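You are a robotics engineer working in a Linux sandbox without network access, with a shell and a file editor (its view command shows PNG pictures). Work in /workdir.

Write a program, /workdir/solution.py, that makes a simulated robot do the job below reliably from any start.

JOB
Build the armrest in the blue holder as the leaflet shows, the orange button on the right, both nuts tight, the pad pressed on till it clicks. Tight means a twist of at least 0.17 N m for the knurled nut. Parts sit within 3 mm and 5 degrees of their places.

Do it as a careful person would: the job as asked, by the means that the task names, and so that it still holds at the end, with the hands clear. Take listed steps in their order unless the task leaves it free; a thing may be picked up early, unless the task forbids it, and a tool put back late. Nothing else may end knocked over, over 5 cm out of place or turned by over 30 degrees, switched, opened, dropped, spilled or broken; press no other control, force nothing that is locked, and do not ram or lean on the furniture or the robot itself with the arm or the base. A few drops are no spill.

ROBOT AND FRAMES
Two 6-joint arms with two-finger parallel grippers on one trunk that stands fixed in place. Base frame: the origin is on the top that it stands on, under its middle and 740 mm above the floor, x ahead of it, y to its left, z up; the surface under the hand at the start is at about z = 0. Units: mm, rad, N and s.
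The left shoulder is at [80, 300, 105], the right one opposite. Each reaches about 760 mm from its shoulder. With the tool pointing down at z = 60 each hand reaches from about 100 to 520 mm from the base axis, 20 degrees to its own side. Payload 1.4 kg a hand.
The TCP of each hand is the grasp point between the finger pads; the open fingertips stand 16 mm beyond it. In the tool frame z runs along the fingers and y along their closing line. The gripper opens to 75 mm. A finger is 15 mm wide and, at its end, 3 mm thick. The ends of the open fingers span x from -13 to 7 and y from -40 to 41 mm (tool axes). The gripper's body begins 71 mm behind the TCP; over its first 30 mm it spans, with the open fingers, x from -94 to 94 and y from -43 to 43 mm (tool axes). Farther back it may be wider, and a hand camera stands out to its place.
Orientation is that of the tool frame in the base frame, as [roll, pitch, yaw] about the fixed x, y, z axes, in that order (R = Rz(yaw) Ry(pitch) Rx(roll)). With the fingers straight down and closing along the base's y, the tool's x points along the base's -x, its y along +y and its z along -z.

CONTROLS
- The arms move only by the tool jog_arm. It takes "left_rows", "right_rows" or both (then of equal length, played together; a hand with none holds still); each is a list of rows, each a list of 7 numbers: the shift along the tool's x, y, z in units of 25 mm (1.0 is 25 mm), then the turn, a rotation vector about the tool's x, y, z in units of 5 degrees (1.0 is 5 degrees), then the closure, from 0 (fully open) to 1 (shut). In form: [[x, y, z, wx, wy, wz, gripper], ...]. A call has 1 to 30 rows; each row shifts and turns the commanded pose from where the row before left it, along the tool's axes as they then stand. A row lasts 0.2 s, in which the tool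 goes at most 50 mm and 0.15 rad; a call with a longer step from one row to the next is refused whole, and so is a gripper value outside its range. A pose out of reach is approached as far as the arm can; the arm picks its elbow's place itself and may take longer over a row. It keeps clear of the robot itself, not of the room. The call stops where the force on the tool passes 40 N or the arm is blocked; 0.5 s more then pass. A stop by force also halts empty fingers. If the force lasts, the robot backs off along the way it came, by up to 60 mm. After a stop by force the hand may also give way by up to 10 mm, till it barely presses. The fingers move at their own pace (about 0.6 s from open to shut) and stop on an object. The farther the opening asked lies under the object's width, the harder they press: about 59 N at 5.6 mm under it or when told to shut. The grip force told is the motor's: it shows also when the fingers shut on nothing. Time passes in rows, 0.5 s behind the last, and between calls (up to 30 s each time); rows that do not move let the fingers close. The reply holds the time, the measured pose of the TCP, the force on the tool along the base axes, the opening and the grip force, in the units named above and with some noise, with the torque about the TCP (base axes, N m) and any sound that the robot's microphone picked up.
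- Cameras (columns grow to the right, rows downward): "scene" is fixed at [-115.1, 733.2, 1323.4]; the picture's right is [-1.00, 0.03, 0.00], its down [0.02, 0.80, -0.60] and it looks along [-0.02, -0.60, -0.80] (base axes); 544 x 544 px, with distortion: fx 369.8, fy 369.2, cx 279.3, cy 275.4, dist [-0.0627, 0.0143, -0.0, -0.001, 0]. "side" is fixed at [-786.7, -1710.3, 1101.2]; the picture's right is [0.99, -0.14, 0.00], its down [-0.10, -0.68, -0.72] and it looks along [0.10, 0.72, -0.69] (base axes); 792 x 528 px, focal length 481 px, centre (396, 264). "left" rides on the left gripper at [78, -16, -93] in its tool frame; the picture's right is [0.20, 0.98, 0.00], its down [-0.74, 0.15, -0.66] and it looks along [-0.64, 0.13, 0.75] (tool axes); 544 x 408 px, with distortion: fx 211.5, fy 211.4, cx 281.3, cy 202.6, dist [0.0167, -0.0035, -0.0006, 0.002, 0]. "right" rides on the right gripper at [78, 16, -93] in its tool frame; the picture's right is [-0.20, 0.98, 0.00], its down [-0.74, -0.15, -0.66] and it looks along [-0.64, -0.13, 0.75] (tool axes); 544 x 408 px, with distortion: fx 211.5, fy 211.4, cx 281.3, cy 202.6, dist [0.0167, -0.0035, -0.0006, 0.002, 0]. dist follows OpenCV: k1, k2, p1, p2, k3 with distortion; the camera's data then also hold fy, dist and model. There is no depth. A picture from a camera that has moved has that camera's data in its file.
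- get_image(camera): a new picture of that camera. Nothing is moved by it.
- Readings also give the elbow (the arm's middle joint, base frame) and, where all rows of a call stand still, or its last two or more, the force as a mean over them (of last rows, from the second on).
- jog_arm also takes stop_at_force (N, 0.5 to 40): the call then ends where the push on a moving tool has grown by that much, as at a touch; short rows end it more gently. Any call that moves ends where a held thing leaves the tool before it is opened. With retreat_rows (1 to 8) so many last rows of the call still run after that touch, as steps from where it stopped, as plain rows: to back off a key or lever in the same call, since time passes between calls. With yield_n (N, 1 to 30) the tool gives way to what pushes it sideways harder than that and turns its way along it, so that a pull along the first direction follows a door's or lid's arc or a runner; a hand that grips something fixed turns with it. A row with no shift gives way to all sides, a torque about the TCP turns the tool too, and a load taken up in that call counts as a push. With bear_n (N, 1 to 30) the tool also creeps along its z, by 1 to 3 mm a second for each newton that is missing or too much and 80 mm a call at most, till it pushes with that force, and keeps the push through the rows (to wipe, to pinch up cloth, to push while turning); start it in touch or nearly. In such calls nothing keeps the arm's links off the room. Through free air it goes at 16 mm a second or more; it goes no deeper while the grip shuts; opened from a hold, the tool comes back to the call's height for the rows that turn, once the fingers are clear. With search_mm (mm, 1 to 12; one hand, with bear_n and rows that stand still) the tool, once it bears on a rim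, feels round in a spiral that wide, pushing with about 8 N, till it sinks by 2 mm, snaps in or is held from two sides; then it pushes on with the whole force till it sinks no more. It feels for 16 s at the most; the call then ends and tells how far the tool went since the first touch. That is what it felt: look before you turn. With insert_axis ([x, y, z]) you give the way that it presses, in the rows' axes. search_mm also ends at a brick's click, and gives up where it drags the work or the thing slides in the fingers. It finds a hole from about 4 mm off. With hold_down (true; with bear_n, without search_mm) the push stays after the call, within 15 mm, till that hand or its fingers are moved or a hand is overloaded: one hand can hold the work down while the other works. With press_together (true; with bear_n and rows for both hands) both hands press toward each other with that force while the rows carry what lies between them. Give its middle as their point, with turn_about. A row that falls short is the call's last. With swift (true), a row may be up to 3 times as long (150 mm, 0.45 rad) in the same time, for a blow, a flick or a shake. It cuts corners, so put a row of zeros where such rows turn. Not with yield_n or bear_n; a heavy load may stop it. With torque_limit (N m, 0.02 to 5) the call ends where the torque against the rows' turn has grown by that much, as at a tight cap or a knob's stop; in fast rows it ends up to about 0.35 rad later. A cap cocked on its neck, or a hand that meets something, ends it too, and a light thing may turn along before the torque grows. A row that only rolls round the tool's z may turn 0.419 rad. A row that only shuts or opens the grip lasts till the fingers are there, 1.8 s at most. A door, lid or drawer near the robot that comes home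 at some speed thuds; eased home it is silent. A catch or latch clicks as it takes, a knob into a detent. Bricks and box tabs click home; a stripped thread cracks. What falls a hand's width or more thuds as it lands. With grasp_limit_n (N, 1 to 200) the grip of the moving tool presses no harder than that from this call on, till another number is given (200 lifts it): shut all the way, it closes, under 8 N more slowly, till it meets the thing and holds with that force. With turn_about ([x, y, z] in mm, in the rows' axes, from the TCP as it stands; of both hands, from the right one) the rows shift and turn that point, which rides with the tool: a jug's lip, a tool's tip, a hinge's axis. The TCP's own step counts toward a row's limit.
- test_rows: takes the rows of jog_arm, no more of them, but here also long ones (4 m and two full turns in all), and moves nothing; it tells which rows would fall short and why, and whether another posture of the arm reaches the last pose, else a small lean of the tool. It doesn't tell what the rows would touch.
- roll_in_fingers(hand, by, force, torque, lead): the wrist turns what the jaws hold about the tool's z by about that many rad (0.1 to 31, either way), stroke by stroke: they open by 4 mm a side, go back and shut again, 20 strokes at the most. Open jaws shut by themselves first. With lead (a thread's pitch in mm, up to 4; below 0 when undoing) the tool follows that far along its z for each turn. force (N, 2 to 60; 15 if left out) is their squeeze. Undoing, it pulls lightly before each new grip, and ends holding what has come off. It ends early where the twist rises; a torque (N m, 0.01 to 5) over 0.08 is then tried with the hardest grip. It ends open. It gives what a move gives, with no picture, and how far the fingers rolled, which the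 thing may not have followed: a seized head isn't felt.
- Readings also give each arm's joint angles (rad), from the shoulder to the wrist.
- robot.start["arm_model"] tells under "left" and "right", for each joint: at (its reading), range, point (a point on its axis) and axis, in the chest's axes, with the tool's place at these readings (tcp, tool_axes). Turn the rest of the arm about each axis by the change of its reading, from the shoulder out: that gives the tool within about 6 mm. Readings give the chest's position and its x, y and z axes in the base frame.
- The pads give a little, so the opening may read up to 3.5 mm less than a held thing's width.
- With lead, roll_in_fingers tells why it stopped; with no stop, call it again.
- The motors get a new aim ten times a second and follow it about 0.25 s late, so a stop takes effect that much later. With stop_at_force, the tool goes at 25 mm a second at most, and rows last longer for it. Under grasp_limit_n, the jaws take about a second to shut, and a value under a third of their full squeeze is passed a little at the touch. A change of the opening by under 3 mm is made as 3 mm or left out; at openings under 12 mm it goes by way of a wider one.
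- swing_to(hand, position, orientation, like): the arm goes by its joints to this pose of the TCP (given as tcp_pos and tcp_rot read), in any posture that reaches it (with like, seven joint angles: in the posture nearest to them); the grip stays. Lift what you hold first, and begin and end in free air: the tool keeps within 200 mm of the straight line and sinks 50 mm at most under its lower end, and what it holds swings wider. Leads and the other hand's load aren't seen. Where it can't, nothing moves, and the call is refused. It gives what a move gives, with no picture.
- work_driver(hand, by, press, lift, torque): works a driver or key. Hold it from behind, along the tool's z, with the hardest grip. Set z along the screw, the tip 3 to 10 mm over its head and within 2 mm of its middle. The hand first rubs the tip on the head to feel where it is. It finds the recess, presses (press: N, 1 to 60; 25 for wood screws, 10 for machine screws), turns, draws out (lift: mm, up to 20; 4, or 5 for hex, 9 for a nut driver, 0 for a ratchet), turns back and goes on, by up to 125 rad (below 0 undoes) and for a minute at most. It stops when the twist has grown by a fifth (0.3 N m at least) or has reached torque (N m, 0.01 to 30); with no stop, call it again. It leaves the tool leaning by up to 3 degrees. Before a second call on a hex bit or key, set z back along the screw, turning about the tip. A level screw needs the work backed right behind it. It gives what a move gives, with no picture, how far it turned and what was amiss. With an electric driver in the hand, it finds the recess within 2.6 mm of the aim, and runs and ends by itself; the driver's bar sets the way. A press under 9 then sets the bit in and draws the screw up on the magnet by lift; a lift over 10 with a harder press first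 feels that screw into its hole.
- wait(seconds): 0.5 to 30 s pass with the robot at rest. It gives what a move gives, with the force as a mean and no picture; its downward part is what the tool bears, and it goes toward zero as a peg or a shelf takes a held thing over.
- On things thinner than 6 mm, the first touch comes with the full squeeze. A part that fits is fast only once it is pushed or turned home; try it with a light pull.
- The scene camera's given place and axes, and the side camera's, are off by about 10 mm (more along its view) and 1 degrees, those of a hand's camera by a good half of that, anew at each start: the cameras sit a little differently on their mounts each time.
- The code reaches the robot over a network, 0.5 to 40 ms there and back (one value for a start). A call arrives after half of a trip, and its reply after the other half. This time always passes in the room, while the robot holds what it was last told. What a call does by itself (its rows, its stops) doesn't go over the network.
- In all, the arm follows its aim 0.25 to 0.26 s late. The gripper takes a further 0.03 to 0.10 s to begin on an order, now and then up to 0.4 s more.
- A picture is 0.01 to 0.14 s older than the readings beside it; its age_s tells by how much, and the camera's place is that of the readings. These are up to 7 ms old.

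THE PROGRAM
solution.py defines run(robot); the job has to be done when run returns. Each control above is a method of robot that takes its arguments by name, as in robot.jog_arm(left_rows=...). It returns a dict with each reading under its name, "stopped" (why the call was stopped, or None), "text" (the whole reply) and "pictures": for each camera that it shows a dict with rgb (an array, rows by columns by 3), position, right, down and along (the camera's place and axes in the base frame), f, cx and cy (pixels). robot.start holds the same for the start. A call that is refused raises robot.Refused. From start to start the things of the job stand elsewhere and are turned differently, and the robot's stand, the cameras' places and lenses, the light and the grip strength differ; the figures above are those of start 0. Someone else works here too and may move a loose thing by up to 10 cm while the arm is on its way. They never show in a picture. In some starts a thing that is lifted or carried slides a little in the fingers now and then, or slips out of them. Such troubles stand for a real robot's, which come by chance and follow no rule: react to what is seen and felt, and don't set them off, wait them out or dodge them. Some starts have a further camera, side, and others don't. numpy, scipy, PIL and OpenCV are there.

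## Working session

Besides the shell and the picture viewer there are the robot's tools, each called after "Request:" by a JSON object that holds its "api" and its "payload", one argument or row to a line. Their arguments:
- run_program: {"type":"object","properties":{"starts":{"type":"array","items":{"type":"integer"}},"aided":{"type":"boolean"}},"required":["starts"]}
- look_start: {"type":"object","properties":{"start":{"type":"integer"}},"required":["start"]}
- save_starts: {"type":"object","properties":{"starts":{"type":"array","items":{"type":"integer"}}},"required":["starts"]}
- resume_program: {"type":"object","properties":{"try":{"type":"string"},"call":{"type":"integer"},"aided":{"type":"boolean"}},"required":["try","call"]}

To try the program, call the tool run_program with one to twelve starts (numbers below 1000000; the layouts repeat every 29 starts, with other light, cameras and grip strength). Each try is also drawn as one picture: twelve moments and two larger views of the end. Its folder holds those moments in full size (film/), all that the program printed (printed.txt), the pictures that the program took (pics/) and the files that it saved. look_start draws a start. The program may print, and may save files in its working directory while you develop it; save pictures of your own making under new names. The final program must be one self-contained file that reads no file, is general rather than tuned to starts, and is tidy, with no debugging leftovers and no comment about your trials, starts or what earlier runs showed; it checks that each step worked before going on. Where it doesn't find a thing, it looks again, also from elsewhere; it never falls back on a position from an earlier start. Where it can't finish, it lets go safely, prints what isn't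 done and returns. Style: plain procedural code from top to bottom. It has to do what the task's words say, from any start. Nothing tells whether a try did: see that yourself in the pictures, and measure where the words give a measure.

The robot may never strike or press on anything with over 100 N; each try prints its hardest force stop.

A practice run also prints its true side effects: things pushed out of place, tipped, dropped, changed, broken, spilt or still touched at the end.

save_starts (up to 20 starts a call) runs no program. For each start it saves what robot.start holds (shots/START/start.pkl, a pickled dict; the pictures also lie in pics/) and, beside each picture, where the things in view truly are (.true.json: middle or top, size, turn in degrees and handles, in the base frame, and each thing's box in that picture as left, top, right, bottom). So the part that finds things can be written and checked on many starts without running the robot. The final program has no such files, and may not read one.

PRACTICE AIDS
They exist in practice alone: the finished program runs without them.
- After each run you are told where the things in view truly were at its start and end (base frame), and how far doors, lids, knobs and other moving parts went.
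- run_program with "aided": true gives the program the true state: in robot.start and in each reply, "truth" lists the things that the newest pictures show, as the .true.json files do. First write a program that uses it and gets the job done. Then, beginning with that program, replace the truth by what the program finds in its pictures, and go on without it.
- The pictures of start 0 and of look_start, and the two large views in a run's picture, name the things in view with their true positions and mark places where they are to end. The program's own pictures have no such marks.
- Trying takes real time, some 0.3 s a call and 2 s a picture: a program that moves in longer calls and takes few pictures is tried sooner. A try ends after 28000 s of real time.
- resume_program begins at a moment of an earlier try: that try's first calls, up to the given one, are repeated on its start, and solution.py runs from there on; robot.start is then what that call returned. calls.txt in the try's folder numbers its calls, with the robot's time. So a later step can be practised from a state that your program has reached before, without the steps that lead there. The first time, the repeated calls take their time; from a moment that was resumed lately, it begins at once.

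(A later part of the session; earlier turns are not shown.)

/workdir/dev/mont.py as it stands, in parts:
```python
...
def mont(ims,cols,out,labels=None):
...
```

View /workdir/view/a.png

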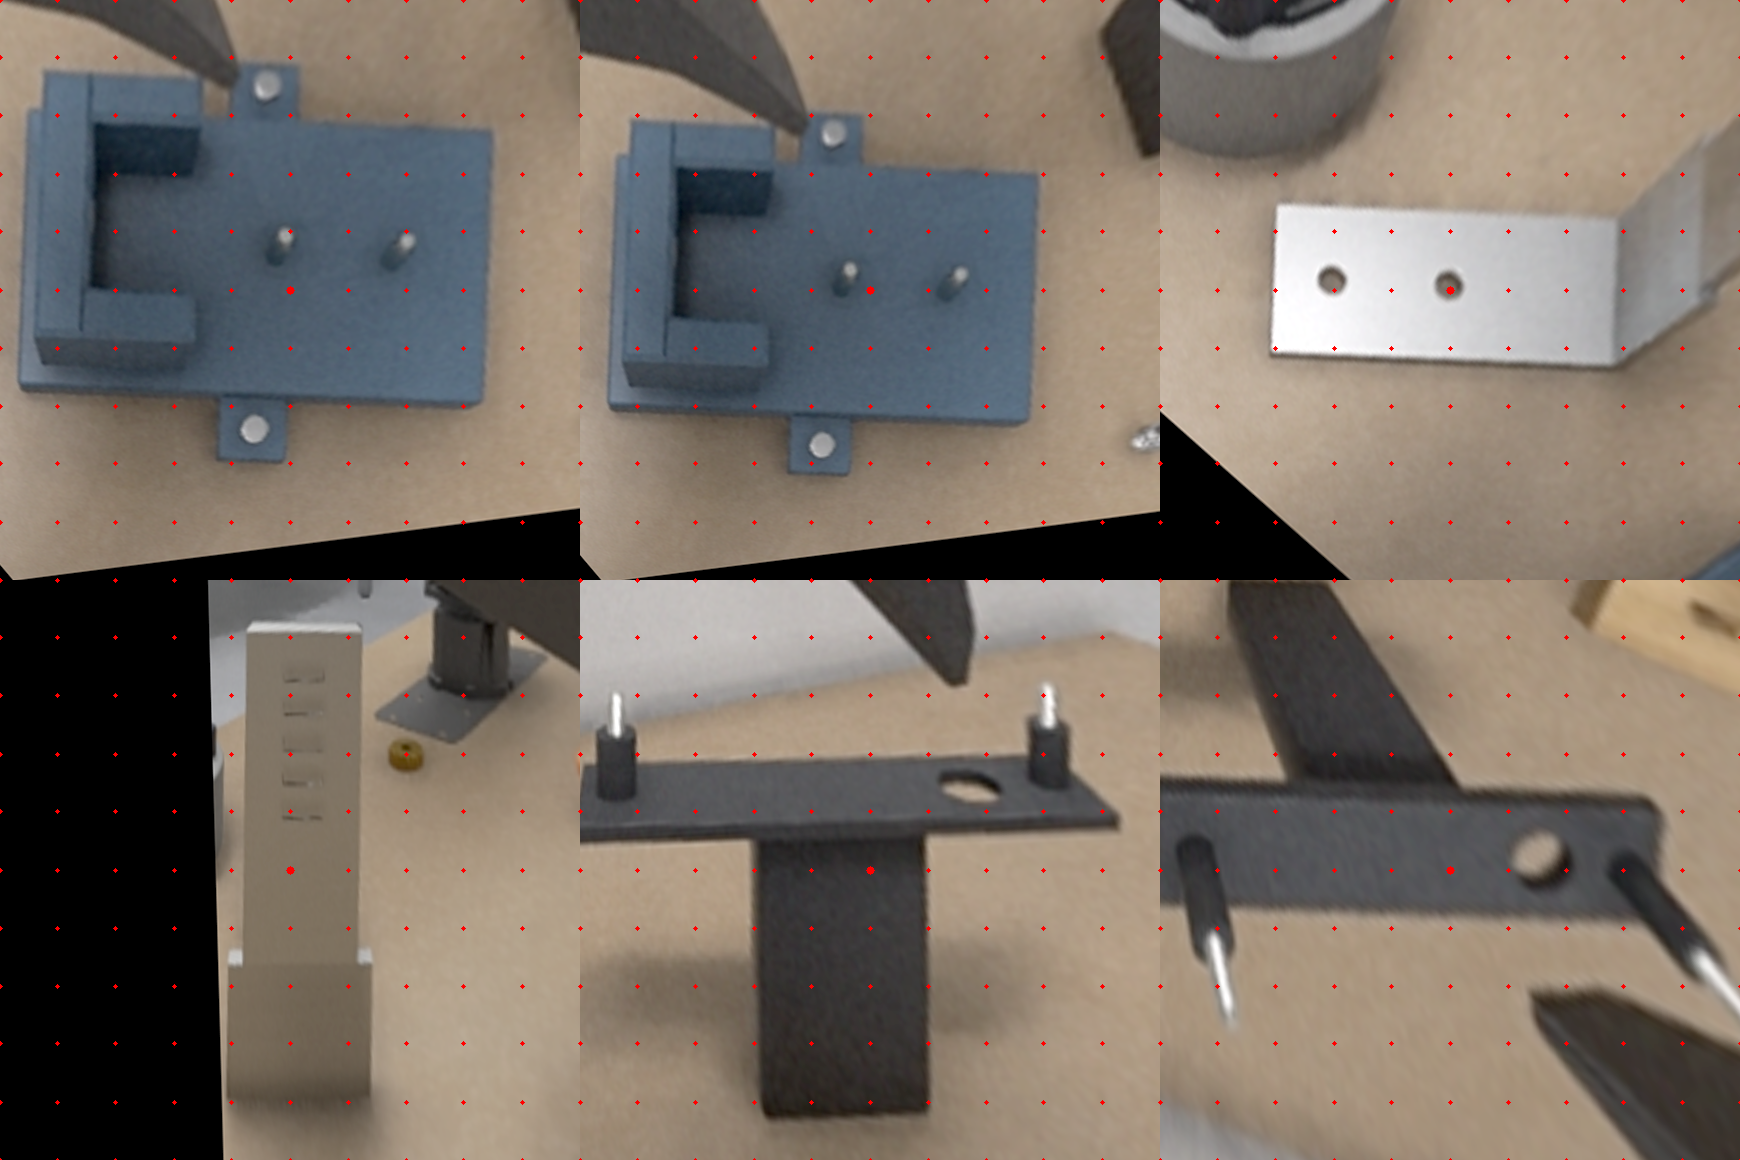

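```bash
cd /workdir; ls; ls dev src runs; cat src/a_geo.py
```

```text
dev
pics
runs
shots
solution.py
src
start0
view
dev:
b.py
base0.py
cam.py
carve.pkl
carve.py
carve2.py
fit_006_start0.pkl
fit_006_start29.pkl
fitk.py
k0.py
kin.py
lay.py
mont.py
sfm.py
sfm_006_start0.pkl
sfm_006_start29.pkl
t.py
truth.py

runs:
003_start0
004_start0
005_start0
006_start0
006_start29
007_start0
008_start0
009_start0
010_start0

src:
a_geo.py
"""Builds the armrest in the blue holder, step by step as the leaflet shows.

The hand cameras calibrate the arms and find the parts by matching edge models.
Every part is then picked up, measured in the fingers and guided onto its seat.
Units are mm, rad, N and s; poses are 4 x 4 matrices in the base frame.
"""
import itertools
from types import SimpleNamespace

import cv2
import numpy as np
from scipy.spatial.transform import Rotation

DEG = np.pi / 180
UP = np.array([0., 0., 1.])
HANDS = ("left", "right")
OTHER = {"left": "right", "right": "left"}

state = SimpleNamespace(robot=None, reading=None, arms={}, things={}, shots=[], rng=np.random.default_rng(0))


class Trouble(Exception):
    """A step did not go as planned."""


# ---------------------------------------------------------------- geometry

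def turn(axis, angle):
    """Rotation matrices about the x (0), y (1) or z (2) axis."""
    angle = np.asarray(angle, float)
    i, j = (axis + 1) % 3, (axis + 2) % 3
    R = np.zeros(angle.shape + (3, 3))
    R[..., axis, axis] = 1
    R[..., i, i] = R[..., j, j] = np.cos(angle)
    R[..., j, i] = np.sin(angle)
    R[..., i, j] = -R[..., j, i]
    return R


def frame(p=(0, 0, 0), R=np.eye(3)):
    p = np.asarray(p, float)
    T = np.zeros(np.broadcast_shapes(p.shape[:-1], R.shape[:-2]) + (4, 4))
    T[..., :3, :3], T[..., :3, 3], T[..., 3, 3] = R, p, 1
    return T


def inverse(T):
    R = np.swapaxes(T[..., :3, :3], -1, -2)
    return frame(-(R @ T[..., :3, 3:])[..., 0], R)


def carry(T, points):
    return np.asarray(points, float) @ np.swapaxes(T[..., :3, :3], -1, -2) + (
        T[..., None, :3, 3] if T.ndim > 2 else T[:3, 3])


def shifted(T, by):
    return frame(T[..., :3, 3] + by, T[..., :3, :3])


def nudged(T, d):
    """T shifted by d[:3] and turned by d[3:] about its own origin, both along the base axes."""
    return frame(T[:3, 3] + d[:3], Rotation.from_rotvec(d[3:]).as_matrix() @ T[:3, :3])


def gap(A, B):
    """The nudge that takes pose A to pose B."""
    return np.r_[B[:3, 3] - A[:3, 3], Rotation.from_matrix(B[:3, :3] @ A[:3, :3].T).as_rotvec()]


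def unit(v):
    return v / np.maximum(np.linalg.norm(v, axis=-1, keepdims=True), 1e-9)


def norm(v):
    return np.linalg.norm(v, axis=-1)


def heading(T):
    return np.arctan2(T[1, 0], T[0, 0])


def pointing(yaw, lean, roll=0.):
    """Tool axes: fingers down, leaned towards the direction yaw, then rolled about themselves."""
    return turn(2, yaw) @ turn(1, np.pi - np.asarray(lean)) @ turn(2, roll)


# ---------------------------------------------------------------- arm kinematics

MIRROR = {"left": -1, "right": 1}
FOOT = {"left": np.array([60., 300., 105.]), "right": np.array([60., -300., 105.])}
UPPER_ARM, FOREARM, WRIST, TOOL = 264., np.array([-60., 0., 245.]), 74., np.array([44., 0., 166.35])
LOWEST = np.array([-2.4, -1.3, .35, -1.5, .3, -2.0])
HIGHEST = np.array([2.4, 2.0, 2.85, 1.5, 2.84, 2.0])
LINK_MASS = (0., 1.47, .98, .47, .4, .7)


def linkage(hand, q):
    """A point on each joint's axis, the axes and the tool pose, for one or many sets of joint angles."""
    s, q = MIRROR[hand], np.asarray(q, float)
    R = turn(2, s * q[..., 0])
    pitch_axis, shoulder = R[..., 1], FOOT[hand] + 20 * R[..., 0]
    R = R @ turn(1, q[..., 1])
    elbow = shoulder + UPPER_ARM * R[..., 2]
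    R = R @ turn(1, q[..., 2])
    wrist = elbow + R @ FOREARM
    R = R @ turn(1, q[..., 3])
    centre, swivel_axis = wrist + WRIST * R[..., 2], s * R[..., 0]
    R = R @ turn(0, s * (q[..., 4] - np.pi / 2)) @ turn(2, s * q[..., 5])
    points = np.stack([FOOT[hand] + 0 * shoulder, shoulder, elbow, wrist, centre, centre], -2)
    axes = np.stack([s * UP + 0 * shoulder, pitch_axis, pitch_axis, pitch_axis, swivel_axis, s * R[..., 2]], -2)
    return points, axes, frame(centre + R @ TOOL, R)


def solve_joints(hand, T):
    """Joint angles for one or many tool poses; NaN where the arm is too short."""
    s, R = MIRROR[hand], T[..., :3, :3]
    w = T[..., :3, 3] - R @ TOOL - FOOT[hand]
    swing = np.arctan2(w[..., 1], w[..., 0])
    M = turn(2, -swing) @ R
    pitch = (np.arctan2(M[..., 0, 2], M[..., 2, 2]) + 1) % (2 * np.pi) - 1
    r, z = norm(w[..., :2]) - 20 - WRIST * np.sin(pitch), w[..., 2] - WRIST * np.cos(pitch)
    length = norm(FOREARM)
    cosine = (r * r + z * z - UPPER_ARM ** 2 - length ** 2) / (2 * UPPER_ARM * length)
    bend = np.arccos(np.where(abs(cosine) <= 1, cosine, np.nan))
    shoulder = np.arctan2(r, z) - np.arctan2(length * np.sin(bend), UPPER_ARM + length * np.cos(bend))
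    elbow = bend - np.arctan2(FOREARM[0], FOREARM[2])
    return np.stack([s * swing, shoulder, elbow, pitch - shoulder - elbow,
                     np.pi / 2 - s * np.arcsin(np.clip(M[..., 1, 2], -1, 1)),
                     s * np.arctan2(M[..., 1, 0], M[..., 1, 1])], -1)


def jacobian(hand, q, point):
    """How a point on the tool shifts and turns with each joint (6 x 6)."""
    points, axes, _ = linkage(hand, q)
    return np.c_[np.cross(axes, point - points), axes].T


def own_weight(hand, q):
    """The torque (N m) that the arm's weight puts on each joint."""
    points, axes, T = linkage(hand, q)
    middles = (points + np.roll(points, -1, -2)) / 2
    middles[..., 5, :] = points[..., 5, :] + 80 * T[..., :3, 2]
    mass = np.array(LINK_MASS)[:, None]
    beyond = np.flip(np.cumsum(np.flip(mass * middles, -2), -2), -2) - np.cumsum(mass[::-1], 0)[::-1] * points
    return (np.cross(beyond, -9.81e-3 * UP) * axes).sum(-1)
```

```bash
cd /workdir; cat dev/base0.py; cat dev/cam.py; cat dev/truth.py; cat dev/mont.py
```

```text
import numpy as np, cv2, pickle, time
from scipy.spatial.transform import Rotation as Rot

def rpy(r): return Rot.from_euler('xyz', r).as_matrix()
def pose(rd, h): return np.array(rd[h+'_tcp_pos'], float), rpy(rd[h+'_tcp_rot'])
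def down(yaw=0., pitch=0.):
    """pitch>0 leans the fingers away from the camera side"""
    return Rot.from_euler('z', yaw, degrees=True).as_matrix() @ Rot.from_euler('y', -pitch, degrees=True).as_matrix() @ np.diag([-1., 1, -1])
class S: pass
def init(robot):
    S.robot = robot; S.rd = robot.start
    S.cmd = {h: pose(robot.start, h) for h in ('left', 'right')}
    S.g = {'left': 0., 'right': 0.}
    S.log = []
def rows_to(h, p, R, g=None, step=30., rstep=0.12):
    p0, R0 = S.cmd[h]
    g = S.g[h] if g is None else g
    rv = Rot.from_matrix(R0.T @ R).as_rotvec()
    n = int(max(1, np.ceil(np.linalg.norm(p - p0) / step), np.ceil(np.linalg.norm(rv) / rstep)))
    rows = []
    for i in range(n):
        Ri = R0 @ Rot.from_rotvec(rv * i / n).as_matrix()
        rows.append(list(Ri.T @ (p - p0) / n / 25) + list(np.degrees(rv) / n / 5) + [g])
    return rows
def go(h, p, R, g=None, **kw):
    p = np.array(p, float)
    rows = rows_to(h, p, R, g)
    for i in range(0, len(rows), 30):
        S.rd = S.robot.jog_arm(**{h + '_rows': rows[i:i + 30]}, **kw)
    S.cmd[h] = (p, R)
    if g is not None: S.g[h] = g
    q, Q = pose(S.rd, h)
    print(h, 'go', p.round(1), 'err', (q - p).round(1), np.degrees(Rot.from_matrix(Q @ R.T).as_rotvec()).round(1), S.rd['stopped'], S.rd[h + '_ft_force'], list(S.rd.get('pictures', {})), S.rd['t'])
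    return S.rd
def snap(c):
    r = S.robot.get_image(camera=c)
    S.log.append(r)
    return r
def dump():
    pickle.dump(S.log, open('log.pkl', 'wb'))
def jrows(h, qs, g=None):
    rows = []; p0, R0 = S.cmd[h]; g = S.g[h] if g is None else g
    for q in qs:
        p, R = fk(h, q)
        rows.append(list(R0.T @ (p - p0) / 25) + list(np.degrees(Rot.from_matrix(R0.T @ R).as_rotvec()) / 5) + [g]); p0, R0 = p, R
    S.cmd[h] = (p0, R0); S.g[h] = g
    return rows
def joints(h, rd=None): return np.array((rd or S.rd)[h + '_joint angles'])[[0, 1, 3, 4, 5, 6]]
def gj(h, p, R=None, g=None, hold=2):
    q1 = np.array(p) if R is None else ik(h, p, R)
    if q1 is None or min((q1 - Q_LO).min(), (Q_HI - q1).min()) < 0: print('UNREACH', p, q1); return False
    q0 = ik(h, *S.cmd[h]); n = 1
    while True:
        qs = [q0 + (q1 - q0) * i / n for i in range(n + 1)]; P = [fk(h, q) for q in qs]
        if all(np.linalg.norm(a[0] - b[0]) < 35 and Rot.from_matrix(a[1].T @ b[1]).magnitude() < .13 for a, b in zip(P, P[1:])): break
        n += 1
    rows = jrows(h, qs[1:] + [q1] * hold, g)
    for i in range(0, len(rows), 30):
        S.rd = S.robot.jog_arm(**{h + '_rows': rows[i:i + 30]})
        if S.rd['stopped'] or 'reach' in S.rd['text']: print(S.rd['text'])
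    S.log.append(dict(kind='move', h=h, q=q1, rd=S.rd))
    return True
def snap(c):
    r = S.robot.get_image(camera=c)
    S.log.append(dict(kind='pic', c=c, pic=r['pictures'][c], rd=S.rd))
    return r
CAM = {'left': np.array([78., -16, -93]), 'right': np.array([78., 16, -93])}
def look_pose(h, T, d, yaw, pitch, roll=0, off=15):
    R = down(yaw, pitch) @ rz(np.radians(roll))
    v = ry(np.radians(-off)) @ [0, 0, 1.]
    return np.array(T, float) - R @ (CAM[h] + d * v), R
import numpy as np, cv2
def cam_axes(c): return np.array([c['right'], c['down'], c['along']], float)
def project(c, P):
    X = (np.asarray(P, float) - c['position']) @ cam_axes(c).T
    z = np.maximum(X[..., 2], 1e-3); x = X[..., 0] / z; y = X[..., 1] / z
    k1, k2, p1, p2, k3 = c.get('dist', np.zeros(5))
    r2 = x * x + y * y; r2c = np.minimum(r2, 3.); g = 1 + r2c * (k1 + r2c * (k2 + r2c * k3))
    xd = x * g + 2 * p1 * x * y + p2 * (r2 + 2 * x * x); yd = y * g + p1 * (r2 + 2 * y * y) + 2 * p2 * x * y
    return np.stack([c['cx'] + c['f'] * xd, c['cy'] + c.get('fy', c['f']) * yd], -1)
def rectify(c, o, u, v, w, h, s):
    a, b = np.meshgrid(np.arange(int(w / s)) * s, np.arange(int(h / s)) * s)
    uv = project(c, np.array(o) + a[..., None] * np.array(u) + b[..., None] * np.array(v)).astype(np.float32)
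    return cv2.remap(c['rgb'][..., ::-1], uv[..., 0], uv[..., 1], cv2.INTER_CUBIC)
import json,glob,sys
def things(s):
    out=[]
    for c in ['scene','left','right','side']:
        try: t=json.load(open(f'/workdir/shots/{s}/pics/000_{c}.true.json'))
        except Exception: continue
        for x in t['things']:
            if not any(y['name']==x['name'] and y['centre']==x['centre'] for y in out): out.append(x)
    return out
if __name__=='__main__':
    for s in range(int(sys.argv[1]),int(sys.argv[2])):
        print(s)
        for x in things(s): print('   ',x['name'],x['centre'],x['size'],x['yaw'],x['tilt'],{k:v for k,v in x.items() if k not in('name','centre','size','yaw','tilt','box','foot_top_z')})
import sys,cv2,numpy as np
def mont(ims,cols,out,labels=None):
    h=max(i.shape[0] for i in ims); w=max(i.shape[1] for i in ims)
    rows=(len(ims)+cols-1)//cols
    M=np.zeros((rows*h,cols*w,3),np.uint8)
    for k,i in enumerate(ims):
        if i.ndim==2: i=cv2.cvtColor(i,cv2.COLOR_GRAY2BGR)
        r,c=divmod(k,cols); M[r*h:r*h+i.shape[0],c*w:c*w+i.shape[1]]=i
        if labels: cv2.putText(M,str(labels[k]),(c*w+3,r*h+14),0,0.5,(0,255,255),1)
    cv2.imwrite(out,M)
if __name__=='__main__':
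    out=sys.argv[1]; cols=int(sys.argv[2]); sc=float(sys.argv[3])
    ims=[cv2.resize(cv2.imread(f),None,fx=sc,fy=sc,interpolation=cv2.INTER_CUBIC if sc>1 else cv2.INTER_AREA) for f in sys.argv[4:]]
    mont(ims,cols,out,[f.split('/')[-1][:-4] for f in sys.argv[4:]])
```

```bash
cd /workdir; cat dev/fitk.py; cat dev/sfm.py | head -120
```

```text
import pickle,sys,numpy as np
from b import *
from cam import *
import scipy.sparse as sp, scipy.sparse.linalg as spl
np.set_printoptions(precision=2,suppress=True,linewidth=170)
run=sys.argv[1]
LL=pickle.load(open(f'../runs/{run}/log.pkl','rb'))
L=[];prev={};dirs={}
for x in LL:
    if x['kind']=='move':
        h=x['h'];dirs[h]=np.sign(x['q']-prev.get(h,x['q']));prev[h]=x['q']
    else: x['dir']=dirs[x['c']];x['qc']=prev[x['c']];L.append(x)
D=pickle.load(open(f'sfm_{run}.pkl','rb'))
def frames(h,q):
    s=SIDE[h];sh,el,wr,w,p,R=chain(h,q);Rb=rz(s*q[0]);y=Rb[:,1]
    return [np.array([60.,-300*s,105]),sh,el,wr,w,w],[np.array([0,0,s*1.]),y,y,y,s*(Rb@ry(q[1]+q[2]+q[3]))[:,0],s*R[:,2]],p,R
def grav(h,q):
    P,A,p,R=frames(h,q)
    ms=[(1,1.47,(P[1]+P[2])/2),(2,.98,(P[2]+P[3])/2),(3,.47,(P[3]+P[4])/2),(4,.4,P[4]+R[:,2]*0),(5,.7,P[4]+R[:,2]*80)]
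    return np.array([sum(np.cross(c-P[j],[0,0,-9.81e-3*m])@A[j] for k,m,c in ms if k>=j) for j in range(6)])
for x in L:
    h=x['c'];x['q']=ik(h,*pose(x['rd'],h));x['g']=grav(h,x['q'])
    p,R=pose(x['rd'],h);x['Rc']=R.T@cam_axes(x['pic']).T;x['pc']=R.T@(x['pic']['position']-p)
mount={h:(np.mean([x['pc'] for x in L if x['c']==h],0),Rot.from_matrix([x['Rc'] for x in L if x['c']==h]).mean().as_matrix()) for h in SIDE}
for x in L:
    h=x['c'];R=Rot.from_matrix(cam_axes(x['pic']).T).as_matrix()@mount[h][1].T;x['q']=ik(h,x['pic']['position']-R@mount[h][0],R)
NP=36
def campose(x,th):
    h=x['c'];t=th[NP*(h=='right'):][:NP]
    q=x['q']+t[:6]+t[12:18]*x['g']+t[18:24]*x['dir']+t[24:30]*(x['q']-[0,0,1.5,1.2,1.57,0])+t[30:36]*np.tanh(x['g']/.1)
    p,R=fk(h,q)
    return p+R@(mount[h][0]+t[6:9]),R@Rot.from_rotvec(t[9:12]).as_matrix()@mount[h][1]
def skew(v):
    z=np.zeros(len(v));return np.stack([z,-v[:,2],v[:,1],v[:,2],z,-v[:,0],-v[:,1],v[:,0],z],1).reshape(-1,3,3)
ci,pi,uv=D['ci'],D['pi'],D['uv']
def fit(sig,free=0):
    X=D['X'].copy();th=np.zeros(2*NP);n=len(L);dv=np.zeros((n,6))
    for it,sg in enumerate([30,10,5,2,1,1,1,.6,.6,.6,.6,.6]):
        PR=[campose(x,th) for x in L];C=np.array([a for a,b in PR]);R=np.array([b for a,b in PR])
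        G=np.zeros((n,6,2*NP))
        for i,x in enumerate(L):
            for k in range(NP):
                if sig[k]==0: continue
                kk=k+NP*(x['c']=='right');t=th.copy();t[kk]+=1e-5;c,r=campose(x,t);M=r@R[i].T
                G[i,:,kk]=np.r_[c-C[i],M[2,1],M[0,2],M[1,0]]/1e-5
        C=C+dv[:,:3];R=Rot.from_rotvec(dv[:,3:]).as_matrix()@R
        Y=np.einsum('nji,nj->ni',R[ci],X[pi]-C[ci]);z=np.maximum(Y[:,2],20)
        r=(Y[:,:2]/z[:,None]-uv)*211
        w=1/np.sqrt(1+(r**2).sum(1)/sg**2)/min(sg,3)*2
        Jp=np.zeros((len(Y),2,3));Jp[:,0,0]=Jp[:,1,1]=211/z;Jp[:,:,2]=-211*Y[:,:2]/z[:,None]**2
        JX=Jp@R[ci].transpose(0,2,1);J=np.concatenate([-JX,JX@skew(X[pi]-C[ci]),JX],2)*w[:,None,None]
        cols=np.concatenate([ci[:,None]*6+np.arange(6),n*6+pi[:,None]*3+np.arange(3)],1)
        A=sp.csr_matrix((J.ravel(),(np.repeat(np.arange(2*len(Y)),9),np.repeat(cols,2,0).ravel())),(2*len(Y),n*6+3*len(X)))
        A=sp.hstack([A,A[:,:6*n]@sp.csr_matrix(G.reshape(6*n,-1))])
        pw=np.r_[np.tile([1/(free+1e-4)]*3+[300/(free+1e-4)]*3,n),np.ones(3*len(X))/300,np.tile(1/(sig+1e-9),2)]**2
        pr=np.r_[dv.ravel(),np.zeros(3*len(X)),th]
        d=-spl.spsolve((A.T@A+sp.diags(pw)).tocsc(),A.T@(r*w[:,None]).ravel()+pw*pr)
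        dv+=d[:6*n].reshape(-1,6);X+=d[6*n:-2*NP].reshape(-1,3);th+=d[-2*NP:]
    e=np.linalg.norm(r,axis=1);print('med',np.median(e),(e<1).mean(),'dv',dv.std(0)*[1,1,1,57,57,57])
    for t in th.reshape(2,-1): print('   off',t[:6]*57.3,'mount',t[6:9],t[9:12]*57.3,'\n     g',t[12:18]*57.3,'dir',t[18:24]*57.3,'gain',t[24:30]*100,'play',t[30:]*57.3)
    return th,X,C,R
b=[.05]*6+[4]*3+[.012]*3
fit(np.array(b+[0]*24))
fit(np.array(b+[.01]*6+[0]*18))
fit(np.array(b+[.01]*6+[.01]*6+[0]*12))
fit(np.array(b+[.01]*6+[.01]*6+[.03]*6+[.01]*6))
th,X,C,R=fit(np.array(b+[.01]*6+[.01]*6+[0]*12),.5)
pickle.dump((th,X,C,R),open(f'fit_{run}.pkl','wb'))
import pickle,sys,cv2,numpy as np,itertools
from b import *
from cam import *
import scipy.sparse as sp, scipy.sparse.linalg as spl
np.set_printoptions(precision=2,suppress=True,linewidth=170)
run=sys.argv[1]
L=[x for x in pickle.load(open(f'../runs/{run}/log.pkl','rb')) if x['kind']=='pic']
def K(c): return np.array([[c['f'],0,c['cx']],[0,c['fy'],c['cy']],[0,0,1]])
mask={}
for h in SIDE:
    st=np.array([cv2.cvtColor(x['pic']['rgb'],cv2.COLOR_RGB2GRAY) for x in L if x['c']==h])
    m=(np.percentile(st,75,axis=0)<(np.median(st[:,:100])*.72)).astype(np.uint8)
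    m[:120]=0
    mask[h]=(1-cv2.dilate(m,np.ones((13,13),np.uint8)))*255
cv2.imwrite('../view/mask.png',np.hstack(list(mask.values())))
sift=cv2.SIFT_create(1500,contrastThreshold=.02)
F=[]
for x in L:
    g=cv2.cvtColor(x['pic']['rgb'],cv2.COLOR_RGB2GRAY)
    k,d=sift.detectAndCompute(g,mask[x['c']])
    d=np.sqrt(d/d.sum(1,keepdims=True))
    uv=np.array([q.pt for q in k])-.25
    n=cv2.undistortPoints(uv[:,None],K(x['pic']),x['pic']['dist'])[:,0]
    F.append((n,d))
Rs=np.array([Rot.from_matrix(cam_axes(x['pic']).T).as_matrix() for x in L]); Cs=np.array([x['pic']['position'] for x in L])
bf=cv2.BFMatcher()
par={}
def find(a):
    while par.setdefault(a,a)!=a: a=par[a]
    return a
for i,j in itertools.combinations(range(len(L)),2):
    m=[a for a,b in bf.knnMatch(F[i][1],F[j][1],k=2) if a.distance<.75*b.distance]
    if len(m)<10: continue
    a=np.array([q.queryIdx for q in m]);b=np.array([q.trainIdx for q in m])
    E,inl=cv2.findEssentialMat(F[i][0][a],F[j][0][b],np.eye(3),cv2.RANSAC,.999,1/211.)
    if inl is None or inl.sum()<10: continue
    for p,q in zip(a[inl[:,0]>0],b[inl[:,0]>0]): par[find((i,p))]=find((j,q))
tr={}
for k in list(par): tr.setdefault(find(k),[]).append(k)
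obs=[];X=[]
for t in tr.values():
    if len(t)<3 or len({i for i,_ in t})<len(t): continue
    A=np.zeros((3,3));b=np.zeros(3)
    for i,p in t:
        d=Rs[i]@np.r_[F[i][0][p],1];d/=np.linalg.norm(d);M=np.eye(3)-np.outer(d,d);A+=M;b+=M@Cs[i]
    x=np.linalg.solve(A+1e-9*np.eye(3),b)
    ok=True
    for i,p in t:
        y=Rs[i].T@(x-Cs[i])
        if y[2]<60 or np.linalg.norm(y[:2]/y[2]-F[i][0][p])>.3: ok=False
    if ok:
        obs+=[(i,len(X),*F[i][0][p]) for i,p in t];X.append(x)
obs=np.array(obs);X=np.array(X);ci=obs[:,0].astype(int);pi=obs[:,1].astype(int);uv=obs[:,2:]
print(len(X),len(obs),np.bincount(ci,minlength=len(L)))
def skew(v):
    z=np.zeros(len(v));return np.stack([z,-v[:,2],v[:,1],v[:,2],z,-v[:,0],-v[:,1],v[:,0],z],1).reshape(-1,3,3)
R=Rs.copy();C=Cs.copy();n=len(L)
for it,sg in enumerate([20]*5+[8]*5+[3]*8+[1]*12+[.6]*15):
    Y=np.einsum('nji,nj->ni',R[ci],X[pi]-C[ci]);z=np.maximum(Y[:,2],20)
    r=(Y[:,:2]/z[:,None]-uv)*211
    w=1/np.sqrt(1+(r**2).sum(1)/sg**2)/min(sg,3)*2
    Jp=np.zeros((len(Y),2,3));Jp[:,0,0]=Jp[:,1,1]=211/z;Jp[:,:,2]=-211*Y[:,:2]/z[:,None]**2
    JX=Jp@R[ci].transpose(0,2,1);J=np.concatenate([-JX,JX@skew(X[pi]-C[ci]),JX],2)*w[:,None,None]
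    cols=np.concatenate([ci[:,None]*6+np.arange(6),n*6+pi[:,None]*3+np.arange(3)],1)
    A=sp.csr_matrix((J.ravel(),(np.repeat(np.arange(2*len(Y)),9),np.repeat(cols,2,0).ravel())),(2*len(Y),n*6+3*len(X)))
    pw=np.r_[np.tile([1/30.]*3+[1/.15]*3,n),np.ones(3*len(X))/300]**2
    pr=np.r_[np.c_[C-Cs,Rot.from_matrix(R@Rs.transpose(0,2,1)).as_rotvec()].ravel(),np.zeros(3*len(X))]
    d=-spl.spsolve((A.T@A+sp.diags(pw)).tocsc(),A.T@(r*w[:,None]).ravel()+pw*pr)
    dc=d[:6*n].reshape(-1,6);C+=dc[:,:3];R=Rot.from_rotvec(dc[:,3:]).as_matrix()@R;X+=d[6*n:].reshape(-1,3)
e=np.linalg.norm(r,axis=1);print('med',np.median(e),(e<1).mean())
cnt=np.bincount(ci[e<1],minlength=n)
for i in range(n):
    if cnt[i]>15:
        T=pose(L[i]['rd'],L[i]['c'])[1]
        print(i,L[i]['c'],cnt[i],joints(L[i]['c'],L[i]['rd']),'dC',C[i]-Cs[i],'dR',np.degrees(Rot.from_matrix(R[i]@Rs[i].T).as_rotvec()),'tool',np.degrees(T.T@Rot.from_matrix(R[i]@Rs[i].T).as_rotvec()))
pickle.dump(dict(R=R,C=C,X=X,ci=ci[e<1],pi=pi[e<1],uv=uv[e<1],cnt=cnt),open(f'sfm_{run}.pkl','wb'))
```

View /workdir/start0/pics/000_scene.png

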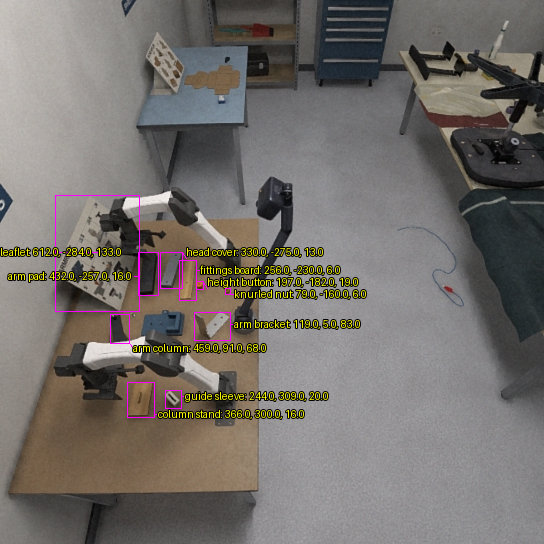

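```bash
cd /workdir/dev; python truth.py 0 1; cat lay.py; cat kin.py; python -c "
import json;print(json.dumps(json.load(open('../shots/0/pics/000_scene.true.json')))[:1500])"
```

```text
0
    arm bracket [119.0, 5.0, 83.0] [50.0, 123.0, 165.0] 143.0 0 {}
    guide sleeve [244.0, 309.0, 20.0] [54.0, 24.0, 40.0] -43.0 0 {}
    arm column [459.0, 91.0, 68.0] [176.0, 40.0, 135.0] 111.0 0 {}
    height button [197.0, -182.0, 19.0] [28.0, 28.0, 37.0] 134.0 0 {}
    button spring [463.0, -51.0, 6.0] [11.0, 11.0, 12.0] -73.0 0 {}
    head cover [330.0, -275.0, 13.0] [183.0, 47.0, 26.0] -97.0 0 {}
    knurled nut [79.0, -160.0, 6.0] [23.0, 23.0, 11.0] -83.0 0 {}
    knurled nut [168.0, -373.0, 6.0] [23.0, 23.0, 11.0] 104.0 0 {}
    arm pad [432.0, -257.0, 16.0] [215.0, 58.0, 31.0] -85.0 0 {}
    column stand [366.0, 300.0, 16.0] [120.0, 70.0, 32.0] -90.0 0 {}
    fittings board [256.0, -230.0, 6.0] [210.0, 50.0, 12.0] -90.0 0 {}
    leaflet [612.0, -284.0, 133.0] [420.0, 193.0, 265.0] -92.0 0 {}
import pickle,numpy as np
from cam import *
from truth import things
from mont import mont
ims=[]
for s in range(29):
    d=pickle.load(open(f'../shots/{s}/start.pkl','rb'))
    sc=2.2
    im=rectify(d['pictures']['scene'],[750,650,8],[0,-1,0],[-1,0,0],1300,850,sc)
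    px=lambda p:(int((650-p[1])/sc),int((750-p[0])/sc))
    T=things(s)+[t for t in things(s+29) if s+29<40 and not any(t['centre']==u['centre'] for u in things(s))]
    for t in T:
        a=np.radians(t['yaw']);R=np.array([[np.cos(a),-np.sin(a)],[np.sin(a),np.cos(a)]])
        sz=np.array(t['size'][:2])/2
        if t['name']=='arm column' and t['tilt']>45: sz[1]=67
        P=np.array([px(np.array(t['centre'][:2])+R@(sz*k)) for k in ([1,1],[1,-1],[-1,-1],[-1,1])])
        col={'arm bracket':(255,255,255),'guide sleeve':(0,255,255),'arm column':(255,0,255),'height button':(0,128,255),'button spring':(0,255,0),'knurled nut':(0,0,255)}.get(t['name'],(255,200,100))
        cv2.polylines(im,[P],True,col,1)
        if t['tilt']: cv2.putText(im,str(t['tilt']),px(t['centre']),0,.4,col,1)
    for y in (300,-300): cv2.circle(im,px((60,y)),4,(0,255,0),-1)
    ims.append(im)
mont(ims[:15],3,'../view/a.png',list(range(15)))
mont(ims[15:],3,'../view/b.png',list(range(15,29)))
for n in ('arm bracket','guide sleeve','arm column','height button','button spring','head cover','knurled nut','arm pad'):
    print(n,[(s,*map(int,t['centre']),t['tilt']) for s in range(40) for t in things(s) if t['name']==n and (t['tilt'] or t['foot_top_z'][0]>0.5 or n=='button spring')])
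import numpy as np
from scipy.spatial.transform import Rotation as Rot
SIDE = {'left': -1, 'right': 1}
Q_LO = np.array([-2.583, -1.535, 0.035, -1.535, 0.035, -2.059])
Q_HI = np.array([3.019, 2.059, 3.054, 1.535, 3.106, 2.059])
def rx(a): c, s = np.cos(a), np.sin(a); return np.array([[1, 0, 0], [0, c, -s], [0, s, c]])
def ry(a): c, s = np.cos(a), np.sin(a); return np.array([[c, 0, s], [0, 1, 0], [-s, 0, c]])
def rz(a): c, s = np.cos(a), np.sin(a); return np.array([[c, -s, 0], [s, c, 0], [0, 0, 1]])
def chain(h, q):
    s = SIDE[h]
    R = rz(s * q[0]); sh = np.array([60., -300 * s, 105]) + R @ [20, 0, 0]
    R = R @ ry(q[1]); el = sh + R @ [0, 0, 264]
    R = R @ ry(q[2]); wr = el + R @ [-60, 0, 245]
    R = R @ ry(q[3]); w = wr + R @ [0, 0, 74]
    R = R @ rx(s * (q[4] - np.pi / 2)) @ rz(s * q[5])
    return sh, el, wr, w, w + R @ [44, 0, 166.35], R
def fk(h, q): return chain(h, q)[4:]
def ik(h, p, R):
    s = SIDE[h]
    w = np.asarray(p) - R @ [44, 0, 166.35] - [60., -300 * s, 105]
    az = np.arctan2(w[1], w[0])
    M = rz(-az) @ R
    b = -np.arcsin(np.clip(M[1, 2], -1, 1)); a = np.arctan2(M[0, 2], M[2, 2]); c = np.arctan2(M[1, 0], M[1, 1])
    if a < -1: a += 2 * np.pi
    r = np.hypot(w[0], w[1]) - 20 - 74 * np.sin(a); z = w[2] - 74 * np.cos(a)
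    L = np.hypot(60, 245); k = (r * r + z * z - 264 ** 2 - L * L) / (2 * 264 * L)
    if abs(k) > 1: return None
    e = np.arccos(k)
    q2 = np.arctan2(r, z) - np.arctan2(L * np.sin(e), 264 + L * np.cos(e)); q3 = e + np.arctan2(60, 245)
    return np.array([s * az, q2, q3, a - q2 - q3, s * b + np.pi / 2, s * c])
def margin(h, p, R):
    q = ik(h, p, R)
    return -9 if q is None else min((q - Q_LO).min(), (Q_HI - q).min())
{"time_s": 0.0, "things": [{"name": "arm bracket", "centre": [119.0, 5.0, 83.0], "size": [50.0, 123.0, 165.0], "yaw": 143.0, "tilt": 0, "foot_top_z": [0.0, 165.0], "box": [194, 312, 230, 340]}, {"name": "guide sleeve", "centre": [244.0, 309.0, 20.0], "size": [54.0, 24.0, 40.0], "yaw": -43.0, "tilt": 0, "foot_top_z": [0.0, 40.0], "box": [165, 390, 181, 408]}, {"name": "arm column", "centre": [459.0, 91.0, 68.0], "size": [176.0, 40.0, 135.0], "yaw": 111.0, "tilt": 0, "foot_top_z": [0.0, 135.0], "box": [110, 314, 129, 343]}, {"name": "height button", "centre": [197.0, -182.0, 19.0], "size": [28.0, 28.0, 37.0], "yaw": 134.0, "tilt": 0, "foot_top_z": [0.0, 37.0], "box": [196, 281, 203, 289]}, {"name": "button spring", "centre": [463.0, -51.0, 6.0], "size": [11.0, 11.0, 12.0], "yaw": -73.0, "tilt": 0, "foot_top_z": [0.0, 12.0]}, {"name": "head cover", "centre": [330.0, -275.0, 13.0], "size": [183.0, 47.0, 26.0], "yaw": -97.0, "tilt": 0, "foot_top_z": [0.0, 26.0], "box": [160, 252, 182, 288]}, {"name": "knurled nut", "centre": [79.0, -160.0, 6.0], "size": [23.0, 23.0, 11.0], "yaw": -83.0, "tilt": 0, "foot_top_z": [0.0, 11.0], "box": [225, 288, 230, 294]}, {"name": "knurled nut", "centre": [168.0, -373.0, 6.0], "size": [23.0, 23.0, 11.0], "yaw": 104.0, "tilt": 0, "foot_top_z": [0.0, 11.0]}, {"name": "arm pad", "centre": [432.0, -257.0, 16.0], "size": [215.0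, 58.0, 31.0], "yaw": -85.0, "tilt": 0, "foot_top_z": [0.0, 31.0], "box": [138, 252, 158, 295]}, {"name": "column stand", "centre
```

```bash
cd /workdir/dev; python -c "
import pickle,numpy as np
L=pickle.load(open('../runs/006_start0/log.pkl','rb'))
x=[x for x in L if x['kind']=='pic'][3]
print({k:v for k,v in x['pic'].items() if k!='rgb'}); print({k:v for k,v in x['rd'].items() if k!='pictures'})
import cv2
from mont import mont
ims=[]
for s in range(40):
    d=pickle.load(open(f'../shots/{s}/start.pkl','rb'))
    ims.append(cv2.resize(d['pictures']['right']['rgb'][:260,:,::-1],None,fx=.6,fy=.6,interpolation=cv2.INTER_AREA))
mont(ims,5,'../view/a.png',list(range(40)))
print(pickle.load(open('fit_006_start0.pkl','rb'))[0].reshape(2,-1).round(4))
"
```

```text
{'position': array([  79. , -439.9,  295.2]), 'right': array([-0.1287,  0.8183, -0.5602]), 'down': array([0.3103, 0.5698, 0.761 ]), 'along': array([ 0.9419, -0.0759, -0.3273]), 'f': 211.5, 'cx': 281.3, 'cy': 202.6, 'fy': 211.4, 'dist': array([ 0.0167, -0.0035, -0.0006,  0.002 ,  0.    ]), 'model': 'radial', 'age_s': 0.04}
{'stopped': None, 'text': "t: 22.3\nleft_tcp_pos: [136.4, 498.4, 390.6]\nleft_tcp_rot: [-3.133, 1.045, -1.927]\nleft_ft_force: [2.5, -0.9, 1.2]\nleft_mean force: [1.97, -1.16, 1.12]\nleft_ft_torque: [0.01, -0.01, 0.05]\nleft_width: 75.1\nleft_gripper_force: 0.1\nleft_joint angles: [-1.206, -0.506, 0.0, 1.311, 1.292, 1.569, 0.003]\nleft_elbow: [21.0, 199.0, 336.1]\nright_tcp_pos: [192.8, -449.4, 253.5]\nright_tcp_rot: [-2.447, 0.241, -2.555]\nright_ft_force: [-0.5, -2.7, 3.0]\nright_mean force: [-0.21, -2.86, 3.37]\nright_ft_torque: [0.03, -0.18, 0.03]\nright_width: 75.1\nright_gripper_force: 0.1\nright_joint angles: [-0.569, -0.737, 0.0, 1.946, 1.208, 1.662, -1.103]\nright_elbow: [-72.9, -215.0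, 300.9]\nright joints allow a turn about the tool's z of: [3.84, -0.873]\nchest position: [-0.1, -0.0, 105.0]\nchest axes: [[1.0, 0.0, 0.0], [0.0, 1.0, 0.0], [0.0, 0.0, 1.0]]", 't': 22.3, 'left_tcp_pos': [136.4, 498.4, 390.6], 'left_tcp_rot': [-3.133, 1.045, -1.927], 'left_ft_force': [2.5, -0.9, 1.2], 'left_mean force': [1.97, -1.16, 1.12], 'left_ft_torque': [0.01, -0.01, 0.05], 'left_width': 75.1, 'left_gripper_force': 0.1, 'left_joint angles': [-1.206, -0.506, 0.0, 1.311, 1.292, 1.569, 0.003], 'left_elbow': [21.0, 199.0, 336.1], 'right_tcp_pos': [192.8, -449.4, 253.5], 'right_tcp_rot': [-2.447, 0.241, -2.555], 'right_ft_force': [-0.5, -2.7, 3.0], 'right_mean force': [-0.21, -2.86, 3.37], 'right_ft_torque': [0.03, -0.18, 0.03], 'right_width': 75.1, 'right_gripper_force': 0.1, 'right_joint angles': [-0.569, -0.737, 0.0, 1.946, 1.208, 1.662, -1.103], 'right_elbow': [-72.9, -215.0, 300.9], "right joints allow a turn about the tool's z of": [3.84, -0.873], 'chest position': [-0.1, -0.0, 105.0], 'chest axes': [[1.0, 0.0, 0.0], [0.0, 1.0, 0.0], [0.0, 0.0, 1.0]]}
[[ 3.6600e-02  6.6000e-03 -6.7100e-02 -2.1900e-02  8.0000e-03 -1.9500e-02
  -5.6416e+00 -2.6390e-01 -6.5497e+00  1.9000e-03 -1.0000e-04  2.2000e-03
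  -0.0000e+00  1.3000e-03  8.6000e-03 -3.8000e-03  1.2300e-02 -0.0000e+00
  -3.0000e-03 -1.2000e-03 -6.0000e-04 -1.5000e-03 -1.7000e-03 -3.0000e-04
   0.0000e+00  0.0000e+00  0.0000e+00  0.0000e+00  0.0000e+00  0.0000e+00
   0.0000e+00  0.0000e+00  0.0000e+00  0.0000e+00  0.0000e+00  0.0000e+00]
 [-4.4100e-02 -3.1000e-03 -1.0100e-02  4.1600e-02 -3.5800e-02 -5.6000e-03
  -4.5300e+00 -2.1683e+00  2.5054e+00 -3.8000e-03 -5.1000e-03  1.4000e-03
  -0.0000e+00  1.5000e-03  3.3000e-03  3.8000e-03  1.9500e-02 -0.0000e+00
  -3.0000e-03 -1.1000e-03 -6.0000e-04 -7.0000e-04 -1.8000e-03 -1.0000e-03
   0.0000e+00  0.0000e+00  0.0000e+00  0.0000e+00  0.0000e+00  0.0000e+00
   0.0000e+00  0.0000e+00  0.0000e+00  0.0000e+00  0.0000e+00  0.0000e+00]]
```

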